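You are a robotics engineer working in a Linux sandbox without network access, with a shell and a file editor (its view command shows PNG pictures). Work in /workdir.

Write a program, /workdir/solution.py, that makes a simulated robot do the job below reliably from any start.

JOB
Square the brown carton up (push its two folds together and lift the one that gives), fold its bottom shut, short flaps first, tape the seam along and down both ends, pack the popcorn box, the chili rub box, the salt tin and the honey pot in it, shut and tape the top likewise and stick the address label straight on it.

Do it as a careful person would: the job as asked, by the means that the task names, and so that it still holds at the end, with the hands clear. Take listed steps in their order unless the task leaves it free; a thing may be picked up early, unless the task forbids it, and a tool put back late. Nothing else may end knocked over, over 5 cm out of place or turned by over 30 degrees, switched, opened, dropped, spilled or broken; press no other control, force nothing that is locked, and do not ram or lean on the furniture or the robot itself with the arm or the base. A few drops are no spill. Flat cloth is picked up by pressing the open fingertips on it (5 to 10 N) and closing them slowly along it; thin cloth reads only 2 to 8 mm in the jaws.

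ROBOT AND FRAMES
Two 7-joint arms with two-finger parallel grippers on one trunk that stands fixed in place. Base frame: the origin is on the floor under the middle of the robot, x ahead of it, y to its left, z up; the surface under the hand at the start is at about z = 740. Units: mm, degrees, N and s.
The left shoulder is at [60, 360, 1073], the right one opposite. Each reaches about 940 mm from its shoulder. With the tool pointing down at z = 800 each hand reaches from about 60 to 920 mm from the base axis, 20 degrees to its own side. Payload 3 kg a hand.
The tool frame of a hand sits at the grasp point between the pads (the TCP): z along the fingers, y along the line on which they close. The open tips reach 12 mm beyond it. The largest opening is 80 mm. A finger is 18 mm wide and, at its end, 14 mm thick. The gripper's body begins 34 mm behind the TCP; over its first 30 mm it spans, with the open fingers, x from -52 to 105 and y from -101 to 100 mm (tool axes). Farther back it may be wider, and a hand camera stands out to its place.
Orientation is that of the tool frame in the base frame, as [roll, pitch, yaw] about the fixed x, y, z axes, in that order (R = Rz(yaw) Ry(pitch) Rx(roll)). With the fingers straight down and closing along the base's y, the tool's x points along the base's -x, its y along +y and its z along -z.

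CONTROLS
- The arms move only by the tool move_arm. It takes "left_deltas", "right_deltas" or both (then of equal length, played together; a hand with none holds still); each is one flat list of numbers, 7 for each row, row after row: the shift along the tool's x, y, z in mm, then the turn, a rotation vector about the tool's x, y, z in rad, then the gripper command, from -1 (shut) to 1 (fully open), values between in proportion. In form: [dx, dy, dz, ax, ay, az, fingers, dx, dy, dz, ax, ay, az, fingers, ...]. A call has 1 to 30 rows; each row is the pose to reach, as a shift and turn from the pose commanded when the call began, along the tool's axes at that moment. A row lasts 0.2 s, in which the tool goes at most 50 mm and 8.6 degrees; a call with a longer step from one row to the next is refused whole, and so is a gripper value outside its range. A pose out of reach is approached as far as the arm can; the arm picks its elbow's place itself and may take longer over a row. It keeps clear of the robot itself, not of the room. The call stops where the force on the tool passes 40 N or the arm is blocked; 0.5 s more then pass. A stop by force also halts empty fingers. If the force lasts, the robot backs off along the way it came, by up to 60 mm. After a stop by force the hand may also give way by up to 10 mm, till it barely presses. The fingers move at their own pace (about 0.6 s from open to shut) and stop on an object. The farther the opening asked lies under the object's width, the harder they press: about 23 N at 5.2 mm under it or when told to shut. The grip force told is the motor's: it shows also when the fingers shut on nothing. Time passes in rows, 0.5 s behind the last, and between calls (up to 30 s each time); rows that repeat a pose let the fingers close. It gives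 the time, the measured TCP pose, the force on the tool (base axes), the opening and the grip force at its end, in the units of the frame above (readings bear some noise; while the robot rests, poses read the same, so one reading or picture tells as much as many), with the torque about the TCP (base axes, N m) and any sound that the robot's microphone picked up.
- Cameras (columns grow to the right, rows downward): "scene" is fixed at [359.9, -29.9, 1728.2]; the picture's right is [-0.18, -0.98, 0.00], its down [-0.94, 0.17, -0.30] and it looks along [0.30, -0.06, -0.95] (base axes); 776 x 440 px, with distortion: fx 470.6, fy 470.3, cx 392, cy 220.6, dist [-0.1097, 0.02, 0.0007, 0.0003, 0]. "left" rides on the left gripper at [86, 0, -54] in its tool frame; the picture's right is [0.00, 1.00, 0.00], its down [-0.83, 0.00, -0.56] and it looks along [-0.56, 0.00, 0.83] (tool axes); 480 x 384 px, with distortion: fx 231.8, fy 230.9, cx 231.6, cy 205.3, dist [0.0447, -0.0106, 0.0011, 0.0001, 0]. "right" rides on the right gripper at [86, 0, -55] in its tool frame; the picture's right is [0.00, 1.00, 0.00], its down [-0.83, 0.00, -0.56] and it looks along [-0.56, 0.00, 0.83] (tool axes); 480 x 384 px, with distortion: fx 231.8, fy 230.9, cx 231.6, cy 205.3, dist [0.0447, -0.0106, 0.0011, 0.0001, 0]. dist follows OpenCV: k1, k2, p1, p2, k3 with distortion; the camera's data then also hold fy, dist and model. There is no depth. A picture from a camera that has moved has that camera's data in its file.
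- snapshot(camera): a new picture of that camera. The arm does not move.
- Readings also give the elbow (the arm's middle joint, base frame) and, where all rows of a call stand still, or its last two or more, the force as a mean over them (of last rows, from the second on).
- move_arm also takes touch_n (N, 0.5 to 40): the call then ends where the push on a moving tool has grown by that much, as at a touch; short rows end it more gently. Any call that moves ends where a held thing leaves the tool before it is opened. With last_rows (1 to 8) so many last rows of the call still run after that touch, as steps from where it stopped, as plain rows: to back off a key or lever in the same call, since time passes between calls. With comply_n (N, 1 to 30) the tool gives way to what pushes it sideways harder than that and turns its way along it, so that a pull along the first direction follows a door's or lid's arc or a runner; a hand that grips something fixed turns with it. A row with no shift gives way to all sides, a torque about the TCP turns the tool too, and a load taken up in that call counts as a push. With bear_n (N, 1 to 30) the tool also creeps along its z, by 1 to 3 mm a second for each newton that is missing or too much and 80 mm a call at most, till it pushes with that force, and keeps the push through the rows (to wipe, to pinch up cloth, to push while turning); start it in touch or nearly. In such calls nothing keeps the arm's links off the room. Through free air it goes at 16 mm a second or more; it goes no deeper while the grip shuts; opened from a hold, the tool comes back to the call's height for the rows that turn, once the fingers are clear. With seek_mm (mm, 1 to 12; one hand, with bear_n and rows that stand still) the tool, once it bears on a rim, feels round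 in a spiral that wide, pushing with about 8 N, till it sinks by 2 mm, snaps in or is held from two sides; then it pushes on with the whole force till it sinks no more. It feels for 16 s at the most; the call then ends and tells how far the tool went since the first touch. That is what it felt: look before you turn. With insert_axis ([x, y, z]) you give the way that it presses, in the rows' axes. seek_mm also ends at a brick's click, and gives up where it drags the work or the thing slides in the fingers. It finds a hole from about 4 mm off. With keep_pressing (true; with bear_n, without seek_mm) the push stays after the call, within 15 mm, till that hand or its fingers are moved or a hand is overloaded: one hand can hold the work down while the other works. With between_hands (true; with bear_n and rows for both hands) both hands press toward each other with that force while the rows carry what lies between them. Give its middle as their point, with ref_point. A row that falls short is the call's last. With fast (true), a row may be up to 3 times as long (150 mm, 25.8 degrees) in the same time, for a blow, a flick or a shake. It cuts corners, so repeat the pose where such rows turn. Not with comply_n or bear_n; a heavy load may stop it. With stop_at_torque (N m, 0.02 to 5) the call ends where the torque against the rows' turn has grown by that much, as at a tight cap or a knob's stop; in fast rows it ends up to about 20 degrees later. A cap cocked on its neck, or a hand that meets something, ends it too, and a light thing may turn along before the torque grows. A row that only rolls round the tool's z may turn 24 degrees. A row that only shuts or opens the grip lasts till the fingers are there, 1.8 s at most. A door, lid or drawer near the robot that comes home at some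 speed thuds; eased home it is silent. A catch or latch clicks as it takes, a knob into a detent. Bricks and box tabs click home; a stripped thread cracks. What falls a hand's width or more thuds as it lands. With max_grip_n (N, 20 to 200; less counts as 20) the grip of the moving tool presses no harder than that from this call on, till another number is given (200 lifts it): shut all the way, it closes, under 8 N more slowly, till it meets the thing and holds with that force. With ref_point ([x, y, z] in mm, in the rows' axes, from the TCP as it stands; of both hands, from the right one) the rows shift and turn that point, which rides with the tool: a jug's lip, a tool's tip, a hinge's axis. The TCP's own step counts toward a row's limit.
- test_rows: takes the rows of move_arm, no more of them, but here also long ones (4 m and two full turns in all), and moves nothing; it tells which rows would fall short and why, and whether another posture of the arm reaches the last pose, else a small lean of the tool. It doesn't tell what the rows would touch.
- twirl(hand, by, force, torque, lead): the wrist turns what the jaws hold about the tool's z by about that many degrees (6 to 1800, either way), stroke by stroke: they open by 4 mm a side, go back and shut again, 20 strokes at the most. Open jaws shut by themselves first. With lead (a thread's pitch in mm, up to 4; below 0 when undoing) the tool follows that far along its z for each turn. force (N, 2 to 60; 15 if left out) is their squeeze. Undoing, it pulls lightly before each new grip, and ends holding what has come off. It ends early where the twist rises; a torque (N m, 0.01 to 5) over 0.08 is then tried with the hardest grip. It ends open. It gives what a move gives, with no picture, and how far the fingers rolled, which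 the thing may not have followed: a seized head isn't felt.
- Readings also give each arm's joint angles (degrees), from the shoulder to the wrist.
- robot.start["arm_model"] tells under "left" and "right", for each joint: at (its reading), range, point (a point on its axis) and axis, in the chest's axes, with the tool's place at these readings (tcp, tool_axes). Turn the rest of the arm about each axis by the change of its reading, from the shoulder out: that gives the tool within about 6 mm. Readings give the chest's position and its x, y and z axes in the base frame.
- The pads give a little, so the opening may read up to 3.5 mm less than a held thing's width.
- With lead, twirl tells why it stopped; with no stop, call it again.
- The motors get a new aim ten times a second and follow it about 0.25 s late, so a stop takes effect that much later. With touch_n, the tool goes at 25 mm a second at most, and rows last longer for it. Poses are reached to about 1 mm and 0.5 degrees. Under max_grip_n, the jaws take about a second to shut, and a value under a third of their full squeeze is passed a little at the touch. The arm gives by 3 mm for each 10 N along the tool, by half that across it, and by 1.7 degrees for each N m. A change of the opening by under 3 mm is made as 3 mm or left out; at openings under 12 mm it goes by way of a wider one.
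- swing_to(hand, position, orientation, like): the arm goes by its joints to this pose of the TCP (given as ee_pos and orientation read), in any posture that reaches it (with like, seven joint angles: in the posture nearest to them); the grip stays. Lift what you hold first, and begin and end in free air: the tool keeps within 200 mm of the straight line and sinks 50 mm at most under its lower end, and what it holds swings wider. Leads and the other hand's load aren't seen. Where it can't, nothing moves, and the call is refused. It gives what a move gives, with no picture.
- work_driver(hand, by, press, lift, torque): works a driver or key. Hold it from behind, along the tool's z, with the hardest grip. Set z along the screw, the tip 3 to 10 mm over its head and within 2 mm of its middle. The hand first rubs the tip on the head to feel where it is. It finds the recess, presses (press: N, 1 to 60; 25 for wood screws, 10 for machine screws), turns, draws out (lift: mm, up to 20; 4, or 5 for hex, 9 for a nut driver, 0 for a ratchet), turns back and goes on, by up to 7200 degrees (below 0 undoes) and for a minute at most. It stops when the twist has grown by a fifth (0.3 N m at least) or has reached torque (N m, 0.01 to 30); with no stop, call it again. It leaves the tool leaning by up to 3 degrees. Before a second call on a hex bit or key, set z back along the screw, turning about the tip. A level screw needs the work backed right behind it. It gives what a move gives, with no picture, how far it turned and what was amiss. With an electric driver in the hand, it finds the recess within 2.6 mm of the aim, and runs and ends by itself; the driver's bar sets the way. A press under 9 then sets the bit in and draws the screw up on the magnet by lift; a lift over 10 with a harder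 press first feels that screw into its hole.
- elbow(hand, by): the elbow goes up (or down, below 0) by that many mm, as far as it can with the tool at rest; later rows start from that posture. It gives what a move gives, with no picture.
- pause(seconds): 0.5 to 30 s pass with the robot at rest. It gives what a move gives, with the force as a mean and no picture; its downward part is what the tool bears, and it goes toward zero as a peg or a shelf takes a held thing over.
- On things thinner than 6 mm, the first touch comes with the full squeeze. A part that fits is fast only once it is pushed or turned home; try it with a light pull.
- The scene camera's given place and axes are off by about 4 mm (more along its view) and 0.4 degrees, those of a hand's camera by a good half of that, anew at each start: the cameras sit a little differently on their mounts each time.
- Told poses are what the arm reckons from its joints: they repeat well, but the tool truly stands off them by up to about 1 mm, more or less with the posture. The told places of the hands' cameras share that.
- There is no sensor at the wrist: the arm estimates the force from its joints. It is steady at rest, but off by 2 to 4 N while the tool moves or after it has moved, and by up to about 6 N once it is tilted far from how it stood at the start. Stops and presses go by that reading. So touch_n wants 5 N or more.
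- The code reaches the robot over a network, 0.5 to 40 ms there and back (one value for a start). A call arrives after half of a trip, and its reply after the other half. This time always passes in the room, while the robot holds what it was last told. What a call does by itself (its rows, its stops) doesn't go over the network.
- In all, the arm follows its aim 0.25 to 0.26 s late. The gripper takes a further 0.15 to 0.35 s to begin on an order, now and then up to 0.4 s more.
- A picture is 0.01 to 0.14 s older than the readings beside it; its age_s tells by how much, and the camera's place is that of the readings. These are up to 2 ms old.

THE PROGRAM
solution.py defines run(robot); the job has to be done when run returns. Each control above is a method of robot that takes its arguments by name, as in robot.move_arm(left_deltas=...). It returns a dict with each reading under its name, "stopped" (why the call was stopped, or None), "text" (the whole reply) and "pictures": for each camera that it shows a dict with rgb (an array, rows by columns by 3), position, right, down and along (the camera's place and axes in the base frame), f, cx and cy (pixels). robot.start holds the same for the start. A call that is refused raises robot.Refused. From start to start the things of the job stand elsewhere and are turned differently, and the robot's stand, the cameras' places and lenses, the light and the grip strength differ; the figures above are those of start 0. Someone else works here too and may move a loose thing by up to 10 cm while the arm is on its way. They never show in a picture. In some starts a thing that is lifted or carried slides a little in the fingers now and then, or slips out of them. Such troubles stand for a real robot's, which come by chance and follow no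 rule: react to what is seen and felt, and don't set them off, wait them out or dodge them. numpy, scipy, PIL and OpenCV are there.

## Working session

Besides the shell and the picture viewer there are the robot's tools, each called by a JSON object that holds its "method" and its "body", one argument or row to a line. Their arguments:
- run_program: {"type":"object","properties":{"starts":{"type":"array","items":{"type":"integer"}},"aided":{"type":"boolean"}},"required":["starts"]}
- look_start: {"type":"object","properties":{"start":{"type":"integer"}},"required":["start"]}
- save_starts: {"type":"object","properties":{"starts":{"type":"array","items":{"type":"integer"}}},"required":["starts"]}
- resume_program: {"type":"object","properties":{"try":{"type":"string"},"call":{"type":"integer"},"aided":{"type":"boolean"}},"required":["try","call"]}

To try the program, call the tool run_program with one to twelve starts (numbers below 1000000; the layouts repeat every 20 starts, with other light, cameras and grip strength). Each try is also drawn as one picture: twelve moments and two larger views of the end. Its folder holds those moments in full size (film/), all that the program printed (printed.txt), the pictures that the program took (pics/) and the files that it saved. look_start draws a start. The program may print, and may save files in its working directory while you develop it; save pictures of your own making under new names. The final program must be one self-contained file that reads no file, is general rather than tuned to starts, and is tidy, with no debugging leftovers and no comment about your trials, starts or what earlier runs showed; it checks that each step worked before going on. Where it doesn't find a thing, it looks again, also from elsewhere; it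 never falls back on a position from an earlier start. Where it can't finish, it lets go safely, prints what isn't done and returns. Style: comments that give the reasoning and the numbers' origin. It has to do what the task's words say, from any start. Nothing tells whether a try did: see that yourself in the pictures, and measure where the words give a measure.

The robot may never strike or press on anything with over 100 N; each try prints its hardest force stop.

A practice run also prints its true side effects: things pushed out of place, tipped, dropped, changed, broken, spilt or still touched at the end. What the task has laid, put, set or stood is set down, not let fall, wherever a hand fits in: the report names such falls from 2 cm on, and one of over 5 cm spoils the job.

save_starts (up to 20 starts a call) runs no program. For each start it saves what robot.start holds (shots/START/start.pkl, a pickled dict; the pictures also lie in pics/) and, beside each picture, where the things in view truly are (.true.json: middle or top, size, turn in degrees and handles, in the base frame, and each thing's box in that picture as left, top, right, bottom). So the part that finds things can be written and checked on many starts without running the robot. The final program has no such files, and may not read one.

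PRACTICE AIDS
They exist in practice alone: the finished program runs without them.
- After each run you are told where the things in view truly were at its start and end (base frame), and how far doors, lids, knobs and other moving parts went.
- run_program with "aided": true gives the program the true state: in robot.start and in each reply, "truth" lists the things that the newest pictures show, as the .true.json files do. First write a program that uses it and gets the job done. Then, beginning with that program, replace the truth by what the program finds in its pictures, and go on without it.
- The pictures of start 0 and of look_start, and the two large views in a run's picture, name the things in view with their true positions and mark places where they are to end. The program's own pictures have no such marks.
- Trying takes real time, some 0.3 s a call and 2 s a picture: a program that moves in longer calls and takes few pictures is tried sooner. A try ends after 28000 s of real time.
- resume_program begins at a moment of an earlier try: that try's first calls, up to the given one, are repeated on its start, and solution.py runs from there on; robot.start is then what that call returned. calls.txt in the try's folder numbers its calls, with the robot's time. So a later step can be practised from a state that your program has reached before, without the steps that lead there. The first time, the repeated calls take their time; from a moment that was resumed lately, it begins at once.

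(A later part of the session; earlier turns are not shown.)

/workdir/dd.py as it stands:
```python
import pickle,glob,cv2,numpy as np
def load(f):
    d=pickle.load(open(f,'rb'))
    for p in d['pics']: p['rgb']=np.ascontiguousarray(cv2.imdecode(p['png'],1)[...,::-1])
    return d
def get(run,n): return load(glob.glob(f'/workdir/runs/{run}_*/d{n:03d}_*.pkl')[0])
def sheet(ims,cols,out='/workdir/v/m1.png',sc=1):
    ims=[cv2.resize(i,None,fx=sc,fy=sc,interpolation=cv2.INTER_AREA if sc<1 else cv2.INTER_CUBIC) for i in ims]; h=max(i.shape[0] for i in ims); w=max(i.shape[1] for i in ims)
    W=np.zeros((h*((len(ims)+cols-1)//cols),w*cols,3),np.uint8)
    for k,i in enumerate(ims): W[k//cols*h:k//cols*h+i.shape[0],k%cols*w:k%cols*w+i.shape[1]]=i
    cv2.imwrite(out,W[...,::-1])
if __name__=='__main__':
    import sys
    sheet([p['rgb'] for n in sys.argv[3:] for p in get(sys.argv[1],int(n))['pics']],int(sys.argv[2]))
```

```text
truly, parts that move: brown carton back bottom flap turns from 90 (shut) to 0 (open) degrees: 0 at the start, 0 to 0 on the way, 0 at the end; brown carton right bottom flap turns from 90 (shut) to 0 (open) degrees: -0 at the start, -0 to 0.1 on the way, 0.1 at the end; brown carton back wall turns from 90 (shut) to 0 (open) degrees: 178 at the start, 178 to 178 on the way, 178 at the end; brown carton right wall turns from 90 (shut) to 0 (open) degrees: 2 at the start, 2 to 2 on the way, 2 at the end; brown carton front bottom flap turns from 90 (shut) to 0 (open) degrees: 0 at the start, 0 to 0 on the way, 0 at the end; brown carton left bottom flap turns from 90 (shut) to 0 (open) degrees: 0 at the start, 0 to 0 on the way, 0 at the end; brown carton back top flap turns from 90 (shut) to 0 (open) degrees: 0 at the start, 0 to 0.6 on the way, 0.6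 at the end; brown carton right top flap turns from 90 (shut) to 0 (open) degrees: -0 at the start, -0.2 to -0 on the way, -0.2 at the end
Trouble as I gun: a pose is out of reach
Trouble as I gun: a pose is out of reach
Trouble as I gun: a pose is out of reach
Trouble as I gun: a pose is out of reach
Trouble as I gun: a pose is out of reach

start 76: the program ran to its end; ended at 159 s after 100 calls; force stops 0; side effects: none; picture: runs/082_start76/film.png
truly, at the start (base frame, mm): brown carton middle [624.0, -167.0, 742.0], turned -99.0 degrees; popcorn box middle [709.0, 34.0, 771.0], turned -96.0 degrees; brown carton inside top [578.0, -160.0, 818.0], turned -99.0 degrees; chili rub box middle [721.0, 139.0, 768.0], turned -96.0 degrees; salt tin middle [805.0, 26.0, 772.0], turned -96.0 degrees; honey pot middle [816.0, 125.0, 775.0], turned -96.0 degrees; address label middle [541.0, 83.0, 815.0], turned -85.0 degrees; brown carton back wall middle [600.0, -315.0, 751.0], turned to 178.0 degrees (shut 90.0, open 0.0); brown carton back top flap middle [690.0, -330.0, 751.0], turned to 0.0 degrees (shut 90.0, open 0.0); brown carton right wall middle [594.0, -350.0, 744.0], turned to 2.0 degrees (shut 90.0, open 0.0); brown carton back bottom flap middle [510.0, -301.0, 751.0], turned to 0.0 degrees (shut 90.0, open 0.0); label feeder middle [567.0, 85.0, 777.0], turned -85.0 degrees; brown carton right top flap middle [681.0, -364.0, 744.0], turned to -0.0 degrees (shut 90.0, open 0.0); brown carton right bottom flap middle [508.0, -336.0, 744.0], turned to -0.0 degrees (shut 90.0, open 0.0); brown carton left wall middle [630.0, -133.0, 748.0], turned to 2.0 degrees (shut 90.0, open 0.0); brown carton front top flap middle [714.0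, -182.0, 742.0], turned to 0.0 degrees (shut 90.0, open 0.0)
truly, at the end (base frame, mm): brown carton middle [624.0, -167.0, 742.0], turned -99.0 degrees; popcorn box middle [709.0, 34.0, 771.0], turned -96.0 degrees; brown carton inside top [578.0, -160.0, 818.0], turned -99.0 degrees; chili rub box middle [721.0, 139.0, 768.0], turned -96.0 degrees; salt tin middle [805.0, 26.0, 772.0], turned -96.0 degrees; honey pot middle [816.0, 125.0, 775.0], turned -96.0 degrees; address label middle [541.0, 83.0, 815.0], turned -85.0 degrees; red tape gun middle [626.0, -695.0, 769.0], turned 0.0 degrees; sachet middle [638.0, -870.0, 751.0], turned -90.0 degrees; label feeder middle [567.0, 85.0, 777.0], turned -85.0 degrees; blue t-shirt middle [838.0, -866.0, 768.0], its own corners (two of the hem, then the upper outer ends) [[775.0, -848.0, 742.0], [804.0, -935.0, 742.0], [834.0, -962.0, 741.0], [794.0, -783.0, 741.0]], the middle of its top edge [938.0, -887.0, 742.0], 20% lying open; brown carton left bottom flap middle [543.0, -119.0, 748.0], turned to 0.0 degrees (shut 90.0, open 0.0); brown carton left wall middle [630.0, -133.0, 748.0], turned to 2.0 degrees (shut 90.0, open 0.0); brown carton front bottom flap middle [534.0, -153.0, 742.0], turned to 0.0 degrees (shut 90.0, open 0.0); gift board middle [763.0, 81.0, 746.0], turned -96.0 degrees; brown carton left top flap middle [716.0, -147.0, 748.0], turned to 0.0 degrees (shut 90.0, open 0.0)
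truly, parts that move: brown carton back wall turns from 90 (shut) to 0 (open) degrees: 178 at the start, 178 to 178 on the way, 178 at the end; brown carton back top flap turns from 90 (shut) to 0 (open) degrees: 0 at the start, 0 to 0 on the way, 0 at the end; brown carton right wall turns from 90 (shut) to 0 (open) degrees: 2 at the start, 2 to 2 on the way, 2 at the end; brown carton back bottom flap turns from 90 (shut) to 0 (open) degrees: 0 at the start, 0 to 0 on the way, 0 at the end; brown carton right top flap turns from 90 (shut) to 0 (open) degrees: -0 at the start, -0 to -0 on the way, -0 at the end; brown carton right bottom flap turns from 90 (shut) to 0 (open) degrees: -0 at the start, -0 to -0 on the way, -0 at the end; brown carton left wall turns from 90 (shut) to 0 (open) degrees: 2 at the start, 2 to 2 on the way, 2 at the end; brown carton front top flap turns from 90 (shut) to 0 (open) degrees: 0 at the start, 0 to 0 on the way, 0 at the end

start 77: the program ran to its end; ended at 328 s after 204 calls; force stops 0; side effects: none; picture: runs/082_start77/film.png
truly, at the start (base frame, mm): brown carton middle [623.0, -194.0, 742.0], turned -102.0 degrees; popcorn box middle [691.0, 44.0, 771.0], turned -94.0 degrees; brown carton inside top [577.0, -185.0, 818.0], turned -102.0 degrees; chili rub box middle [698.0, 150.0, 768.0], turned -94.0 degrees; salt tin middle [787.0, 40.0, 772.0], turned -94.0 degrees; honey pot middle [794.0, 140.0, 775.0], turned -94.0 degrees; address label middle [506.0, 85.0, 815.0], turned -97.0 degrees; label feeder middle [532.0, 82.0, 777.0], turned -97.0 degrees; gift board middle [743.0, 94.0, 746.0], turned -94.0 degrees; brown carton back wall middle [592.0, -341.0, 751.0], turned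 to 178.0 degrees (shut 90.0, open 0.0); brown carton back bottom flap middle [503.0, -323.0, 751.0], turned to 0.0 degrees (shut 90.0, open 0.0); brown carton front bottom flap middle [533.0, -176.0, 742.0], turned to 0.0 degrees (shut 90.0, open 0.0); brown carton left wall middle [630.0, -160.0, 748.0], turned to 2.0 degrees (shut 90.0, open 0.0); brown carton left bottom flap middle [544.0, -142.0, 748.0], turned to 0.0 degrees (shut 90.0, open 0.0); brown carton right wall middle [585.0, -376.0, 744.0], turned to 2.0 degrees (shut 90.0, open 0.0); brown carton right bottom flap middle [500.0, -358.0, 744.0], turned to -0.0 degrees (shut 90.0, open 0.0)
truly, at the end (base frame, mm): brown carton middle [623.0, -185.0, 742.0], turned -104.0 degrees; popcorn box middle [691.0, 44.0, 771.0], turned -94.0 degrees; chili rub box middle [698.0, 150.0, 768.0], turned -94.0 degrees; salt tin middle [787.0, 40.0, 772.0], turned -94.0 degrees; honey pot middle [794.0, 140.0, 775.0], turned -94.0 degrees; address label middle [506.0, 85.0, 815.0], turned -97.0 degrees; red tape gun middle [625.0, -694.0, 769.0], turned 0.0 degrees; sachet middle [638.0, -870.0, 751.0], turned -90.0 degrees; label feeder middle [532.0, 82.0, 777.0], turned -97.0 degrees; blue t-shirt middle [838.0, -866.0, 768.0], its own corners (two of the hem, then the upper outer ends) [[775.0, -848.0, 742.0], [804.0, -935.0, 742.0], [834.0, -962.0, 741.0], [794.0, -783.0, 741.0]], the middle of its top edge [938.0, -887.0, 742.0], 20% lying open; brown carton left bottom flap middle [547.0, -130.0, 748.0], turned to 0.2 degrees (shut 90.0, open 0.0); gift board middle [743.0, 94.0, 746.0], turned -94.0 degrees; brown carton left wall middle [632.0, -151.0, 748.0], turned to 2.0 degrees (shut 90.0, open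 0.0); brown carton front bottom flap middle [534.0, -163.0, 742.0], turned to 0.1 degrees (shut 90.0, open 0.0); brown carton right top flap middle [663.0, -386.0, 744.0], turned to -0.1 degrees (shut 90.0, open 0.0); brown carton right wall middle [578.0, -365.0, 744.0], turned to 2.0 degrees (shut 90.0, open 0.0)
truly, parts that move: brown carton back wall turns from 90 (shut) to 0 (open) degrees: 178 at the start, 178 to 178 on the way, 178 at the end; brown carton back bottom flap turns from 90 (shut) to 0 (open) degrees: 0 at the start, 0 to 0.1 on the way, 0.1 at the end; brown carton front bottom flap turns from 90 (shut) to 0 (open) degrees: 0 at the start, 0 to 0.1 on the way, 0.1 at the end; brown carton left wall turns from 90 (shut) to 0 (open) degrees: 2 at the start, 2 to 2 on the way, 2 at the end; brown carton left bottom flap turns from 90 (shut) to 0 (open) degrees: 0 at the start, 0 to 0.2 on the way, 0.2 at the end; brown carton right wall turns from 90 (shut) to 0 (open) degrees: 2 at the start, 2 to 2 on the way, 2 at the end; brown carton right bottom flap turns from 90 (shut) to 0 (open) degrees: -0 at the start, -0 to 0.1 on the way, 0 at the end; brown carton right top flap turns from 90 (shut) to 0 (open) degrees: -0 at the start, -0.1 to -0 on the way, -0.1 at the end

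start 78: the program ran to its end; ended at 152 s after 100 calls; force stops 0; side effects: none; picture: runs/082_start78/film.png
truly, at the start (base frame, mm): brown carton middle [585.0, -218.0, 742.0], turned -96.0 degrees; popcorn box middle [695.0, 21.0, 771.0], turned -101.0 degrees; brown carton inside top [538.0, -213.0, 818.0], turned -96.0 degrees; chili rub box middle [715.0, 125.0, 768.0], turned -101.0 degrees; salt tin middle [790.0, 6.0, 772.0], turned -101.0 degrees; honey pot middle [809.0, 104.0, 775.0], turned -101.0 degrees; address label middle [529.0, 35.0, 815.0], turned -99.0 degrees; label feeder middle [554.0, 31.0, 777.0], turned -99.0 degrees; brown carton back wall middle [569.0, -367.0, 751.0], turned to 178.0 degrees (shut 90.0, open 0.0); brown carton back bottom flap middle [478.0, -358.0, 751.0], turned to 0.0 degrees (shut 90.0, open 0.0); brown carton right wall middle [565.0, -402.0, 744.0], turned to 2.0 degrees (shut 90.0, open 0.0); brown carton back top flap middle [660.0, -377.0, 751.0], turned to 0.0 degrees (shut 90.0, open 0.0); brown carton right bottom flap middle [478.0, -393.0, 744.0], turned to -0.0 degrees (shut 90.0, open 0.0); brown carton left wall middle [588.0, -183.0, 748.0], turned to 2.0 degrees (shut 90.0, open 0.0); brown carton front bottom flap middle [494.0, -209.0, 742.0], turned to 0.0 degrees (shut 90.0, open 0.0); brown carton left bottom flap middle [501.0, -174.0, 748.0], turned to 0.0 degrees (shut 90.0, open 0.0)
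truly, at the end (base frame, mm): brown carton middle [594.0, -218.0, 742.0], turned -99.0 degrees; popcorn box middle [695.0, 21.0, 771.0], turned -101.0 degrees; brown carton inside top [547.0, -211.0, 818.0], turned -99.0 degrees; chili rub box middle [715.0, 125.0, 768.0], turned -101.0 degrees; salt tin middle [790.0, 6.0, 772.0], turned -101.0 degrees; honey pot middle [809.0, 104.0, 775.0], turned -101.0 degrees; address label middle [529.0, 35.0, 815.0], turned -99.0 degrees; red tape gun middle [624.0, -695.0, 769.0], turned 0.0 degrees; sachet middle [638.0, -870.0, 751.0], turned -90.0 degrees; label feeder middle [554.0, 31.0, 777.0], turned -99.0 degrees; blue t-shirt middle [838.0, -866.0, 768.0], its own corners (two of the hem, then the upper outer ends) [[775.0, -848.0, 742.0], [804.0, -935.0, 742.0], [834.0, -962.0, 741.0], [794.0, -784.0, 741.0]], the middle of its top edge [938.0, -887.0, 742.0], 20% lying open; brown carton right top flap middle [652.0, -414.0, 744.0], turned to -0.0 degrees (shut 90.0, open 0.0); brown carton right wall middle [566.0, -401.0, 744.0], turned to 2.0 degrees (shut 90.0, open 0.0); gift board middle [752.0, 64.0, 746.0], turned -101.0 degrees; brown carton left bottom flap middle [513.0, -170.0, 748.0], turned to 0.3 degrees (shut 90.0, open 0.0); brown carton back top flap middle [662.0, -380.0, 751.0], turned to 0.4 degrees (shut 90.0, open 0.0)
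truly, parts that move: brown carton back wall turns from 90 (shut) to 0 (open) degrees: 178 at the start, 178 to 178 on the way, 178 at the end; brown carton back bottom flap turns from 90 (shut) to 0 (open) degrees: 0 at the start, 0 to 0.3 on the way, 0.3 at the end; brown carton right wall turns from 90 (shut) to 0 (open) degrees: 2 at the start, 2 to 2 on the way, 2 at the end; brown carton back top flap turns from 90 (shut) to 0 (open) degrees: 0 at the start, 0 to 0.4 on the way, 0.4 at the end; brown carton right bottom flap turns from 90 (shut) to 0 (open) degrees: -0 at the start, -0.1 to 0.1 on the way, 0.1 at the end; brown carton left wall turns from 90 (shut) to 0 (open) degrees: 2 at the start, 2 to 2 on the way, 2 at the end; brown carton front bottom flap turns from 90 (shut) to 0 (open) degrees: 0 at the start, 0 to 0 on the way, 0 at the end; brown carton left bottom flap turns from 90 (shut) to 0 (open) degrees: 0 at the start, 0 to 0.3 on the way, 0.3 at the end

start 82: the program ran to its end; ended at 218 s after 136 calls; force stops 0; side effects: none; picture: runs/082_start82/film.png
truly, at the start (base frame, mm): brown carton middle [612.0, -204.0, 742.0], turned -107.0 degrees; popcorn box middle [711.0, 33.0, 771.0], turned -91.0 degrees; brown carton inside top [567.0, -190.0, 818.0], turned -107.0 degrees; chili rub box middle [712.0, 139.0, 768.0], turned -91.0 degrees; salt tin middle [807.0, 34.0, 772.0], turned -91.0 degrees; honey pot middle [808.0, 134.0, 775.0], turned -91.0 degrees; address label middle [551.0, 49.0, 815.0], turned -92.0 degrees; brown carton back wall middle [568.0, -347.0, 751.0], turned to 178.0 degrees (shut 90.0, open 0.0); brown carton right wall middle [558.0, -381.0, 744.0], turned to 2.0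 degrees (shut 90.0, open 0.0); brown carton back top flap middle [655.0, -374.0, 751.0], turned to 0.0 degrees (shut 90.0, open 0.0); brown carton right top flap middle [642.0, -406.0, 744.0], turned to -0.0 degrees (shut 90.0, open 0.0); label feeder middle [577.0, 49.0, 777.0], turned -92.0 degrees; brown carton back bottom flap middle [481.0, -320.0, 751.0], turned to 0.0 degrees (shut 90.0, open 0.0); brown carton right bottom flap middle [474.0, -355.0, 744.0], turned to -0.0 degrees (shut 90.0, open 0.0); red tape gun middle [654.0, -567.0, 769.0], turned -5.0 degrees; brown carton front top flap middle [699.0, -230.0, 742.0], turned to 0.0 degrees (shut 90.0, open 0.0)
truly, at the end (base frame, mm): brown carton middle [612.0, -204.0, 742.0], turned -107.0 degrees; popcorn box middle [711.0, 33.0, 771.0], turned -91.0 degrees; chili rub box middle [712.0, 139.0, 768.0], turned -91.0 degrees; salt tin middle [807.0, 34.0, 772.0], turned -91.0 degrees; honey pot middle [808.0, 134.0, 775.0], turned -91.0 degrees; address label middle [551.0, 49.0, 815.0], turned -92.0 degrees; red tape gun middle [624.0, -695.0, 769.0], turned 0.0 degrees; sachet middle [638.0, -870.0, 751.0], turned -90.0 degrees; label feeder middle [577.0, 49.0, 777.0], turned -92.0 degrees; blue t-shirt middle [838.0, -866.0, 768.0], its own corners (two of the hem, then the upper outer ends) [[775.0, -848.0, 742.0], [804.0, -935.0, 742.0], [834.0, -962.0, 741.0], [794.0, -783.0, 741.0]], the middle of its top edge [938.0, -887.0, 742.0], 20% lying open; brown carton left bottom flap middle [539.0, -145.0, 748.0], turned to 0.0 degrees (shut 90.0, open 0.0); brown carton right top flap middle [642.0, -406.0, 744.0], turned to -0.0 degrees (shut 90.0, open 0.0); gift board middle [759.0, 85.0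, 746.0], turned -91.0 degrees; brown carton right wall middle [558.0, -381.0, 744.0], turned to 2.0 degrees (shut 90.0, open 0.0); brown carton left wall middle [622.0, -170.0, 748.0], turned to 2.0 degrees (shut 90.0, open 0.0); brown carton front bottom flap middle [525.0, -177.0, 742.0], turned to 0.0 degrees (shut 90.0, open 0.0)
truly, parts that move: brown carton back wall turns from 90 (shut) to 0 (open) degrees: 178 at the start, 178 to 178 on the way, 178 at the end; brown carton right wall turns from 90 (shut) to 0 (open) degrees: 2 at the start, 2 to 2 on the way, 2 at the end; brown carton back top flap turns from 90 (shut) to 0 (open) degrees: 0 at the start, 0 to 0 on the way, 0 at the end; brown carton right top flap turns from 90 (shut) to 0 (open) degrees: -0 at the start, -0 to -0 on the way, -0 at the end; brown carton back bottom flap turns from 90 (shut) to 0 (open) degrees: 0 at the start, 0 to 0 on the way, 0 at the end; brown carton right bottom flap turns from 90 (shut) to 0 (open) degrees: -0 at the start, -0 to -0 on the way, -0 at the end; brown carton front top flap turns from 90 (shut) to 0 (open) degrees: 0 at the start, 0 to 0 on the way, 0 at the end; brown carton left bottom flap turns from 90 (shut) to 0 (open) degrees: 0 at the start, 0 to 0 on the way, 0 at the end
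```

```bash
cd /workdir; for s in 41 48 65 71 73 77 82 64 76 78; do echo "== $s"; grep -E "^drop|fallen|STOP|^OK|LET GO [A-Z][a-z]*[(O]| gun  " runs/082_start$s/log.txt | sed -E 's/ TRUE.*//; s/ ERR.* s\[/ s[/; s/right hand out of reach, approached as far as the arm can//' | awk '/gun  None/{n++; next} {if(n) printf "(None x%d) ", n; n=0; print}' | grep -v "gun  ((58" | cut -c1-150 | head -$( [ $s = 41 -o $s = 71 -o $s = 73 ] && echo 22 || echo 24 ); done
```

```text
== 41
[2] d1 gun  ((617.7,-618.9),15.2) s[0.99]
[4] d2 gun  ((617.7,-619.1),15) s[0.96]
OK 0
drop 60 [ 695. -533.] 842 -20 97
(None x5) [48] d10 fallen ((855,-359.1,764.6),(-93,-4,-179))
[56] d11 fallen ((855,-359.1,764.6),(-93,-4,-179))
   [58] right_gun:860 STOP row 4 (right hand): changed by as much as was asked  
LET GO Trouble('the fingers have met something at the gun')
   [63] let_go:1472 STOP  [': row 7 (row 7: the arm is stretched; short by 7.0 mm and 0.0 degrees)'] 
(None x5) [84] d17 fallen ((855,-359.1,764.6),(-93,-4,-179))
[92] d18 fallen ((855,-359.1,764.6),(-93,-4,-179))
   [94] right_gun:860 STOP row 4 (right hand): changed by as much as was asked  
LET GO Trouble('the fingers have met something at the gun')
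   [99] let_go:1472 STOP  [': row 7 (row 7: the arm is stretched; short by 28.0 mm and 0.0 degrees)'] 
(None x5) [120] d24 fallen ((855,-359.1,764.6),(-93,-4,-179))
[128] d25 fallen ((855,-359.1,764.6),(-93,-4,-179))
   [130] right_gun:860 STOP row 3 (right hand): changed by as much as was asked  
LET GO Trouble('the fingers have met something at the gun')
   [135] let_go:1472 STOP  [': row 6 (row 6: the arm is stretched; short by 27.0 mm and 0.0 degrees)'] 
(None x5) [156] d31 fallen ((855,-359.1,764.6),(-93,-4,-179))
[164] d32 fallen ((855,-359.1,764.6),(-93,-4,-179))
   [166] right_gun:860 STOP row 9 (right hand): changed by as much as was asked  
== 48
[2] d1 gun  ((609,-589.3),-5.7) s[0.98]
[4] d2 gun  ((606.4,-590),-5.7) s[0.97]
OK 0
drop 90 [ 702. -605.] 796 -20 90
   [20] drop:1521 STOP row 9 (right hand): the held thing left the tool  
   [22] drop:1522 STOP  [': row 2 (row 2: the arm is stretched; short by 15.0 mm and 0.0 degrees)'] 
   [25] let_go:1469 STOP  [': row 1 (row 1: the arm is stretched; short by 21.0 mm and 0.0 degrees)'] 
   [27] let_go:1472 STOP  [': row 4 (row 4: the arm is stretched; short by 19.0 mm and 0.0 degrees)'] 
(None x1) [33] d6 gun  ((412.7,-497.5),-171.2) s[0.17, 0.82]
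[42] d7 fallen ((509,-483.1,784.1),(-12,-26,-90))
[50] d8 fallen ((509,-483.1,784.1),(-12,-26,-90))
   [56] right_gun:866 STOP row 8 (right hand): changed by as much as was asked  
[61] d9 gun  ((685.7,-591.2),-49.6) s[0.66, 0.94]
[63] d10 gun  ((686.7,-589.6),-49.7) s[0.97]
OK 1
drop 90 [ 736. -583.] 863 0 115
   [79] drop:1521 STOP  [': row 5 (row 5: the arm is stretched; short by 26.0 mm and 7.0 degrees)'] 
   [81] drop:1522 STOP  [': row 1 (row 1: the arm is stretched; short by 27.0 mm and 0.0 degrees)'] 
   [84] let_go:1469 STOP  [': row 1 (row 1: the arm is stretched; short by 23.0 mm and 0.0 degrees)'] 
   [86] let_go:1472 STOP  [': row 2 (row 2: the arm is stretched; short by 17.0 mm and 0.0 degrees)'] 
(None x5) [107] d18 fallen ((674.1,-394.9,775),(-28,3,-177))
[115] d19 fallen ((674.1,-394.9,775),(-28,3,-177))
(None x5) [143] d25 fallen ((680.7,-584.3,833.2),(-33,47,90))
[151] d26 fallen ((680.7,-584.3,833.2),(-33,47,90))
== 65
[2] d1 gun  ((617.3,-576.6),-0) s[0.99]
[4] d2 gun  ((616.3,-576.3),0) s[0.99]
OK 0
[15] d4 gun  ((590.4,-718),-0.4) s[0.99]
drop 105 [ 694. -619.] 806 20 92
   [20] drop:1521 STOP  [': row 5 (row 5: the arm is stretched; short by 3.0 mm and 1.0 degrees)'] 
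   [22] drop:1522 STOP  [': row 1 (row 1: the arm is stretched; short by 25.0 mm and 1.0 degrees)'] 
   [25] let_go:1469 STOP  [': row 1 (row 1: the arm is stretched; short by 21.0 mm and 0.0 degrees)'] 
   [27] let_go:1472 STOP  [': row 3 (row 3: the arm is stretched; short by 28.0 mm and 0.0 degrees)'] 
[31] d5 gun  ((594.7,-590.3),-46.2) s[0.62, 0.96]
[33] d6 gun  ((594.2,-590.2),-45.9) s[0.97]
OK 1
drop 90 [ 687. -569.] 822 0 106
   [49] drop:1521 STOP  [': row 6 (row 6: the arm is stretched; short by 5.0 mm and 1.0 degrees)'] 
   [51] drop:1522 STOP  [': row 1 (row 1: the arm is stretched; short by 26.0 mm and 0.0 degrees)'] 
   [54] let_go:1469 STOP  [': row 1 (row 1: the arm is stretched; short by 22.0 mm and 0.0 degrees)'] 
   [56] let_go:1472 STOP  [': row 2 (row 2: the arm is stretched; short by 9.0 mm and 0.0 degrees)'] 
(None x5) [77] d14 fallen ((566.5,-401.2,791.8),(-26,-21,-90))
[85] d15 fallen ((566.5,-401.2,791.8),(-26,-21,-90))
   [91] right_gun:866 STOP row 8 (right hand): changed by as much as was asked  
[96] d16 gun  ((669.3,-615.2),-38.4) s[0.73, 0.99]
[98] d17 gun  ((668.5,-614.8),-38.5) s[0.96]
OK 2
drop 105 [ 662. -594.] 872 0 86
== 71
[2] d1 gun  ((613.2,-606.3),-3) s[1.0]
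[4] d2 gun  ((611.7,-607),-3) s[0.96]
[13] d3 gun  ((590.7,-717),-0.8) s[1.0]
OK 0
[15] d4 gun  ((590.2,-716.9),-0.6) s[0.97]
drop 60 [ 716. -552.] 856 -20 117
   [25] let_go:1469 STOP  [': row 1 (row 1: the arm is stretched; short by 6.0 mm and 0.0 degrees)'] 
(None x5) [49] d10 fallen None
[58] d11 fallen None
[66] d12 fallen ((879.7,-149.7,764),(-102,-3,177))
[74] d13 fallen ((879.7,-149.7,764),(-102,-3,177))
   [75] right_gun:859 STOP  [': row 10 (row 10: the arm is stretched; short by 28.0 mm and 1.0 degrees)'] 
LET GO OutOfReach('a pose is out of reach')
   [78] let_go:1469 STOP  [': row 1 (row 1: the arm is stretched; short by 20.0 mm and 0.0 degrees)'] 
   [80] let_go:1472 STOP  [': row 1 (row 1: the arm is stretched; short by 19.0 mm and 0.0 degrees)'] 
(None x5) [102] d19 fallen None
[111] d20 fallen None
[119] d21 fallen ((879.7,-149.7,764),(-102,-3,177))
[127] d22 fallen ((879.7,-149.7,764),(-102,-3,177))
   [128] right_gun:859 STOP  [': row 9 (row 9: the arm is stretched; short by 25.0 mm and 1.0 degrees)'] 
LET GO OutOfReach('a pose is out of reach')
   [131] let_go:1469 STOP  [': row 1 (row 1: the arm is stretched; short by 10.0 mm and 0.0 degrees)'] 
== 73
[2] d1 gun  ((626.3,-602.7),10.4) s[0.99]
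[4] d2 gun  ((627.1,-603.5),10.6) s[0.97]
OK 0
drop 60 [ 663. -531.] 841 20 96
   [22] drop:1522 STOP  [': row 2 (row 2: the arm is stretched; short by 7.0 mm and 0.0 degrees)'] 
   [25] let_go:1469 STOP  [': row 1 (row 1: the arm is stretched; short by 22.0 mm and 0.0 degrees)'] 
   [27] let_go:1472 STOP  [': row 2 (row 2: the arm is stretched; short by 11.0 mm and 0.0 degrees)'] 
(None x5) [48] d10 fallen ((890.6,-345.5,764),(-94,-3,177))
[56] d11 fallen ((890.6,-345.5,764),(-94,-3,177))
   [57] right_gun:859 STOP  [': row 7 (row 7: the arm is stretched; short by 6.0 mm and 0.0 degrees)'] 
LET GO OutOfReach('a pose is out of reach')
   [60] let_go:1469 STOP  [': row 1 (row 1: the arm is stretched; short by 11.0 mm and 0.0 degrees)'] 
   [62] let_go:1472 STOP  [': row 1 (row 1: the arm is stretched; short by 19.0 mm and 0.0 degrees)'] 
(None x5) [83] d17 fallen ((890.6,-345.5,764),(-94,-3,177))
[91] d18 fallen ((890.6,-345.5,764),(-94,-3,177))
   [92] right_gun:859 STOP  [': row 7 (row 7: the arm is stretched; short by 10.0 mm and 0.0 degrees)'] 
LET GO OutOfReach('a pose is out of reach')
   [95] let_go:1469 STOP  [': row 1 (row 1: the arm is stretched; short by 11.0 mm and 0.0 degrees)'] 
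   [97] let_go:1472 STOP  [': row 1 (row 1: the arm is stretched; short by 19.0 mm and 0.0 degrees)'] 
(None x5) [118] d24 fallen ((890.6,-345.5,764),(-94,-3,177))
[126] d25 fallen ((890.6,-345.5,764),(-94,-3,177))
   [127] right_gun:859 STOP  [': row 8 (row 8: the arm is stretched; short by 16.0 mm and 0.0 degrees)'] 
== 77
[2] d1 gun  ((597.2,-604.1),0.8) s[0.97]
[4] d2 gun  ((596.4,-605.1),1) s[0.95]
OK 0
drop 90 [ 756. -580.] 828 -20 99
   [20] drop:1521 STOP  [': row 7 (row 7: the arm is stretched; short by 13.0 mm and 5.0 degrees)'] 
   [22] drop:1522 STOP  [': row 1 (row 1: the arm is stretched; short by 25.0 mm and 0.0 degrees)'] 
   [25] let_go:1469 STOP  [': row 1 (row 1: the arm is stretched; short by 22.0 mm and 0.0 degrees)'] 
   [27] let_go:1472 STOP  [': row 3 (row 3: the arm is stretched; short by 19.0 mm and 0.0 degrees)'] 
OK 1
drop 105 [ 705. -535.] 846 20 84
   [49] drop:1521 STOP  [': row 6 (row 6: the arm is stretched; short by 7.0 mm and 3.0 degrees)'] 
   [51] drop:1522 STOP  [': row 1 (row 1: the arm is stretched; short by 24.0 mm and 1.0 degrees)'] 
   [54] let_go:1469 STOP  [': row 1 (row 1: the arm is stretched; short by 22.0 mm and 0.0 degrees)'] 
   [56] let_go:1472 STOP  [': row 3 (row 3: the arm is stretched; short by 29.0 mm and 0.0 degrees)'] 
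[60] d9 gun  ((574.8,-564.4),-52.9) s[0.63, 0.97]
[62] d10 gun  ((573.8,-565),-52.9) s[0.96]
OK 2
drop 60 [ 643. -537.] 850 20 86
   [83] let_go:1469 STOP  [': row 1 (row 1: the arm is stretched; short by 17.0 mm and 0.0 degrees)'] 
(None x5) [106] d18 fallen ((811.4,-424.9,764),(-121,-3,177))
[114] d19 fallen ((811.4,-424.9,764),(-121,-3,177))
   [120] right_gun:866 STOP row 8 (right hand): changed by as much as was asked  
(None x2) [129] d22 gun  ((601.8,-517.1),144) s[0.36, 0.89]
[138] d23 fallen ((692.4,-583,764),(-35,-3,177))
== 82
[2] d1 gun  ((613.2,-581),-6.4) s[0.99]
[4] d2 gun  ((614.2,-581.2),-6.3) s[0.95]
OK 0
drop 60 [ 754. -568.] 842 0 102
   [20] drop:1521 STOP  [': row 9 (row 9: the arm is stretched; short by 11.0 mm and 2.0 degrees)'] 
   [22] drop:1522 STOP  [': row 1 (row 1: the arm is stretched; short by 26.0 mm and 0.0 degrees)'] 
   [25] let_go:1469 STOP  [': row 1 (row 1: the arm is stretched; short by 22.0 mm and 0.0 degrees)'] 
   [27] let_go:1472 STOP  [': row 2 (row 2: the arm is stretched; short by 19.0 mm and 0.0 degrees)'] 
(None x5) [48] d10 fallen ((800.2,-324.2,791.8),(-93,-21,-90))
[56] d11 fallen ((800.2,-324.2,791.8),(-93,-21,-90))
   [62] right_gun:866 STOP row 8 (right hand): changed by as much as was asked  
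[67] d12 gun  ((676.5,-598.6),-45.4) s[0.66, 0.99]
[69] d13 gun  ((675.7,-596.7),-45.4) s[0.96]
OK 1
drop 90 [ 704. -597.] 827 0 97
   [85] drop:1521 STOP  [': row 6 (row 6: the arm is stretched; short by 5.0 mm and 2.0 degrees)'] 
   [87] drop:1522 STOP  [': row 1 (row 1: the arm is stretched; short by 25.0 mm and 0.0 degrees)'] 
   [90] let_go:1469 STOP  [': row 1 (row 1: the arm is stretched; short by 22.0 mm and 0.0 degrees)'] 
   [92] let_go:1472 STOP  [': row 2 (row 2: the arm is stretched; short by 18.0 mm and 0.0 degrees)'] 
[96] d16 gun  ((539.1,-552.5),-29) s[0.83]
[98] d17 gun  ((541.6,-540.2),-37.6) s[0.96]
OK 2
drop 90 [ 696. -590.] 780 20 119
   [114] drop:1521 STOP  [': row 5 (row 5: the arm is stretched; short by 14.0 mm and 5.0 degrees)'] 
== 64
[2] d1 gun  ((619.1,-542.4),-16.1) s[0.99]
[4] d2 gun  ((618.7,-541.7),-16) s[0.97]
OK 0
drop 125 [ 676. -542.] 802 -20 87
   [20] drop:1521 STOP  [': row 7 (row 7: the arm is stretched; short by 5.0 mm and 3.0 degrees)'] 
   [22] drop:1522 STOP  [': row 1 (row 1: the arm is stretched; short by 25.0 mm and 0.0 degrees)'] 
   [25] let_go:1469 STOP  [': row 1 (row 1: the arm is stretched; short by 21.0 mm and 0.0 degrees)'] 
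   [27] let_go:1472 STOP  [': row 6 (row 6: the arm is stretched; short by 26.0 mm and 0.0 degrees)'] 
[31] d5 gun  ((560,-605.9),-22.7) s[0.97]
[33] d6 gun  ((558.5,-603.4),-23.8) s[0.99]
OK 1
drop 125 [ 705. -598.] 826 0 108
   [49] drop:1521 STOP  [': row 5 (row 5: the arm is stretched; short by 18.0 mm and 7.0 degrees)'] 
   [51] drop:1522 STOP  [': row 1 (row 1: the arm is stretched; short by 26.0 mm and 0.0 degrees)'] 
   [54] let_go:1469 STOP  [': row 1 (row 1: the arm is stretched; short by 22.0 mm and 0.0 degrees)'] 
   [56] let_go:1472 STOP  [': row 3 (row 3: the arm is stretched; short by 28.0 mm and 0.0 degrees)'] 
OK 2
drop 105 [ 677. -542.] 831 -20 120
   [78] drop:1521 STOP  [': row 6 (row 6: the arm is stretched; short by 17.0 mm and 7.0 degrees)'] 
   [80] drop:1522 STOP  [': row 1 (row 1: the arm is stretched; short by 25.0 mm and 0.0 degrees)'] 
   [83] let_go:1469 STOP  [': row 1 (row 1: the arm is stretched; short by 22.0 mm and 0.0 degrees)'] 
   [85] let_go:1472 STOP  [': row 2 (row 2: the arm is stretched; short by 10.0 mm and 0.0 degrees)'] 
[89] d13 gun  ((520.6,-576.5),-23) s[0.86]
[91] d14 gun  ((519.8,-572.3),-25) s[0.98]
== 76
[2] d1 gun  ((602.3,-583.4),-13.1) s[1.0]
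[4] d2 gun  ((601.7,-582.7),-12.9) s[0.97]
OK 0
drop 105 [ 659. -566.] 786 20 92
   [20] drop:1521 STOP  [': row 6 (row 6: the arm is stretched; short by 4.0 mm and 1.0 degrees)'] 
   [22] drop:1522 STOP  [': row 1 (row 1: the arm is stretched; short by 25.0 mm and 1.0 degrees)'] 
   [25] let_go:1469 STOP  [': row 1 (row 1: the arm is stretched; short by 22.0 mm and 0.0 degrees)'] 
   [27] let_go:1472 STOP  [': row 3 (row 3: the arm is stretched; short by 10.0 mm and 0.0 degrees)'] 
[31] d5 gun  ((602,-561.8),-55.3) s[0.7, 0.9]
[33] d6 gun  ((601.1,-560.3),-54.9) s[0.96]
OK 1
drop 105 [ 755. -547.] 815 0 93
   [49] drop:1521 STOP  [': row 6 (row 6: the arm is stretched; short by 22.0 mm and 8.0 degrees)'] 
   [51] drop:1522 STOP  [': row 1 (row 1: the arm is stretched; short by 25.0 mm and 1.0 degrees)'] 
   [54] let_go:1469 STOP  [': row 1 (row 1: the arm is stretched; short by 21.0 mm and 0.0 degrees)'] 
   [56] let_go:1472 STOP  [': row 2 (row 2: the arm is stretched; short by 10.0 mm and 0.0 degrees)'] 
[60] d9 gun  ((568,-599.6),-13.9) s[0.96]
[62] d10 gun  ((567,-599.5),-13.8) s[0.98]
OK 2
drop 125 [ 684. -534.] 822 20 112
   [78] drop:1521 STOP  [': row 5 (row 5: the arm is stretched; short by 13.0 mm and 6.0 degrees)'] 
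   [80] drop:1522 STOP  [': row 1 (row 1: the arm is stretched; short by 22.0 mm and 0.0 degrees)'] 
   [83] let_go:1469 STOP  [': row 1 (row 1: the arm is stretched; short by 22.0 mm and 0.0 degrees)'] 
   [85] let_go:1472 STOP  [': row 3 (row 3: the arm is stretched; short by 29.0 mm and 0.0 degrees)'] 
== 78
[2] d1 gun  ((605.2,-591.3),-11.6) s[1.0]
[4] d2 gun  ((606.8,-591.4),-11.4) s[0.96]
OK 0
drop 105 [ 742. -552.] 843 -20 116
   [20] drop:1521 STOP  [': row 5 (row 5: the arm is stretched; short by 16.0 mm and 5.0 degrees)'] 
   [22] drop:1522 STOP  [': row 1 (row 1: the arm is stretched; short by 23.0 mm and 0.0 degrees)'] 
   [25] let_go:1469 STOP  [': row 1 (row 1: the arm is stretched; short by 22.0 mm and 0.0 degrees)'] 
   [27] let_go:1472 STOP  [': row 2 (row 2: the arm is stretched; short by 19.0 mm and 0.0 degrees)'] 
[31] d5 gun  ((551.3,-613.8),-0.4) s[0.96]
[33] d6 gun  ((553,-614.8),0.6) s[0.97]
OK 1
drop 90 [ 742. -599.] 802 0 104
   [49] drop:1521 STOP  [': row 5 (row 5: the arm is stretched; short by 7.0 mm and 2.0 degrees)'] 
   [51] drop:1522 STOP  [': row 1 (row 1: the arm is stretched; short by 25.0 mm and 0.0 degrees)'] 
   [54] let_go:1469 STOP  [': row 1 (row 1: the arm is stretched; short by 22.0 mm and 0.0 degrees)'] 
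   [56] let_go:1472 STOP  [': row 2 (row 2: the arm is stretched; short by 20.0 mm and 0.0 degrees)'] 
[62] d10 gun  ((592.4,-552.8),-33.5) s[0.96]
OK 2
drop 90 [ 713. -528.] 781 0 93
   [78] drop:1521 STOP  [': row 8 (row 8: the arm is stretched; short by 8.0 mm and 3.0 degrees)'] 
   [80] drop:1522 STOP  [': row 1 (row 1: the arm is stretched; short by 25.0 mm and 0.0 degrees)'] 
   [83] let_go:1469 STOP  [': row 1 (row 1: the arm is stretched; short by 21.0 mm and 0.0 degrees)'] 
   [85] let_go:1472 STOP  [': row 5 (row 5: the arm is stretched; short by 19.0 mm and 0.0 degrees)'] 
[89] d13 gun  ((592.3,-522.8),-53.3) s[0.67, 0.96]
```

```bash
cd /workdir; export OMP_NUM_THREADS=1; python - <<'E'
import dd,glob
ims=[]
for f in ('runs/082_start41/d011_fallen.pkl','runs/082_start73/d011_fallen.pkl','runs/082_start77/d019_fallen.pkl'):
    d=dd.load(f); ims+=[p['rgb'] for p in d['pics']]; print(d['T']['red tape gun'])
dd.sheet(ims,4,'/tmp/m.png',0.8)
E
for s in 48 77 82; do echo "== $s"; grep -E "^drop|fallen|right_gun|^OK|LET GO [A-Z][a-z]*[(O]| gun  " runs/082_start$s/log.txt | sed -E 's/ TRUE.*//; s/ ERR.* s\[/ s[/; s/right hand out of reach, approached as far as the arm can//' | grep -v "gun  None" | grep -v "gun  ((58" | cut -c1-110 | tail -14; done
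```

```text
{'name': 'red tape gun', 'centre': [835.0, -397.0, 767.0], 'size': [307.0, 125.0, 58.0], 'yaw': -93.0, 'tilt': 176, 'foot_top_z': [727.0, 808.0], 'handles': [[857.0, -305.0, 761.0]]}
{'name': 'red tape gun', 'centre': [870.0, -383.0, 767.0], 'size': [307.0, 125.0, 58.0], 'yaw': -94.0, 'tilt': 176, 'foot_top_z': [727.0, 808.0], 'handles': [[894.0, -291.0, 761.0]]}
{'name': 'red tape gun', 'centre': [776.0, -449.0, 767.0], 'size': [307.0, 125.0, 58.0], 'yaw': -121.0, 'tilt': 176, 'foot_top_z': [727.0, 808.0], 'handles': [[839.0, -378.0, 761.0]]}
== 48
[63] d10 gun  ((686.7,-589.6),-49.7) s[0.97]
OK 1
drop 90 [ 736. -583.] 863 0 115
[107] d18 fallen ((674.1,-394.9,775),(-28,3,-177))
[115] d19 fallen ((674.1,-394.9,775),(-28,3,-177))
[143] d25 fallen ((680.7,-584.3,833.2),(-33,47,90))
[151] d26 fallen ((680.7,-584.3,833.2),(-33,47,90))
[162] d27 gun  ((632.5,-624.4),-64.4) s[0.6, 0.98]
[164] d28 gun  ((635.5,-624.8),-64.5) s[0.96]
OK 2
drop 90 [ 710. -598.] 830 0 120
[191] d31 gun  ((528.5,-633.9),-23.2) s[0.86]
[193] d32 gun  ((527.8,-627),-27.4) s[0.96]
OK 3
== 77
OK 2
drop 60 [ 643. -537.] 850 20 86
[106] d18 fallen ((811.4,-424.9,764),(-121,-3,177))
[114] d19 fallen ((811.4,-424.9,764),(-121,-3,177))
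   [120] right_gun:866 STOP row 8 (right hand): changed by as much as was asked  
[129] d22 gun  ((601.8,-517.1),144) s[0.36, 0.89]
[138] d23 fallen ((692.4,-583,764),(-35,-3,177))
[146] d24 fallen ((692.4,-583,764),(-35,-3,177))
   [152] right_gun:866 STOP row 8 (right hand): changed by as much as was asked  
[174] d30 fallen ((687,-589.5,849.8),(-34,25,-90))
[182] d31 fallen ((687,-589.5,849.8),(-34,25,-90))
[193] d32 gun  ((681.1,-591.9),-45.7) s[0.57, 0.99]
[195] d33 gun  ((681.5,-592.4),-46.3) s[0.97]
OK 3
== 82
[48] d10 fallen ((800.2,-324.2,791.8),(-93,-21,-90))
[56] d11 fallen ((800.2,-324.2,791.8),(-93,-21,-90))
   [62] right_gun:866 STOP row 8 (right hand): changed by as much as was asked  
[67] d12 gun  ((676.5,-598.6),-45.4) s[0.66, 0.99]
[69] d13 gun  ((675.7,-596.7),-45.4) s[0.96]
OK 1
drop 90 [ 704. -597.] 827 0 97
[96] d16 gun  ((539.1,-552.5),-29) s[0.83]
[98] d17 gun  ((541.6,-540.2),-37.6) s[0.96]
OK 2
drop 90 [ 696. -590.] 780 20 119
[125] d20 gun  ((565.2,-594),-19.6) s[0.87]
[127] d21 gun  ((566.7,-591.8),-21.2) s[0.97]
OK 3
```

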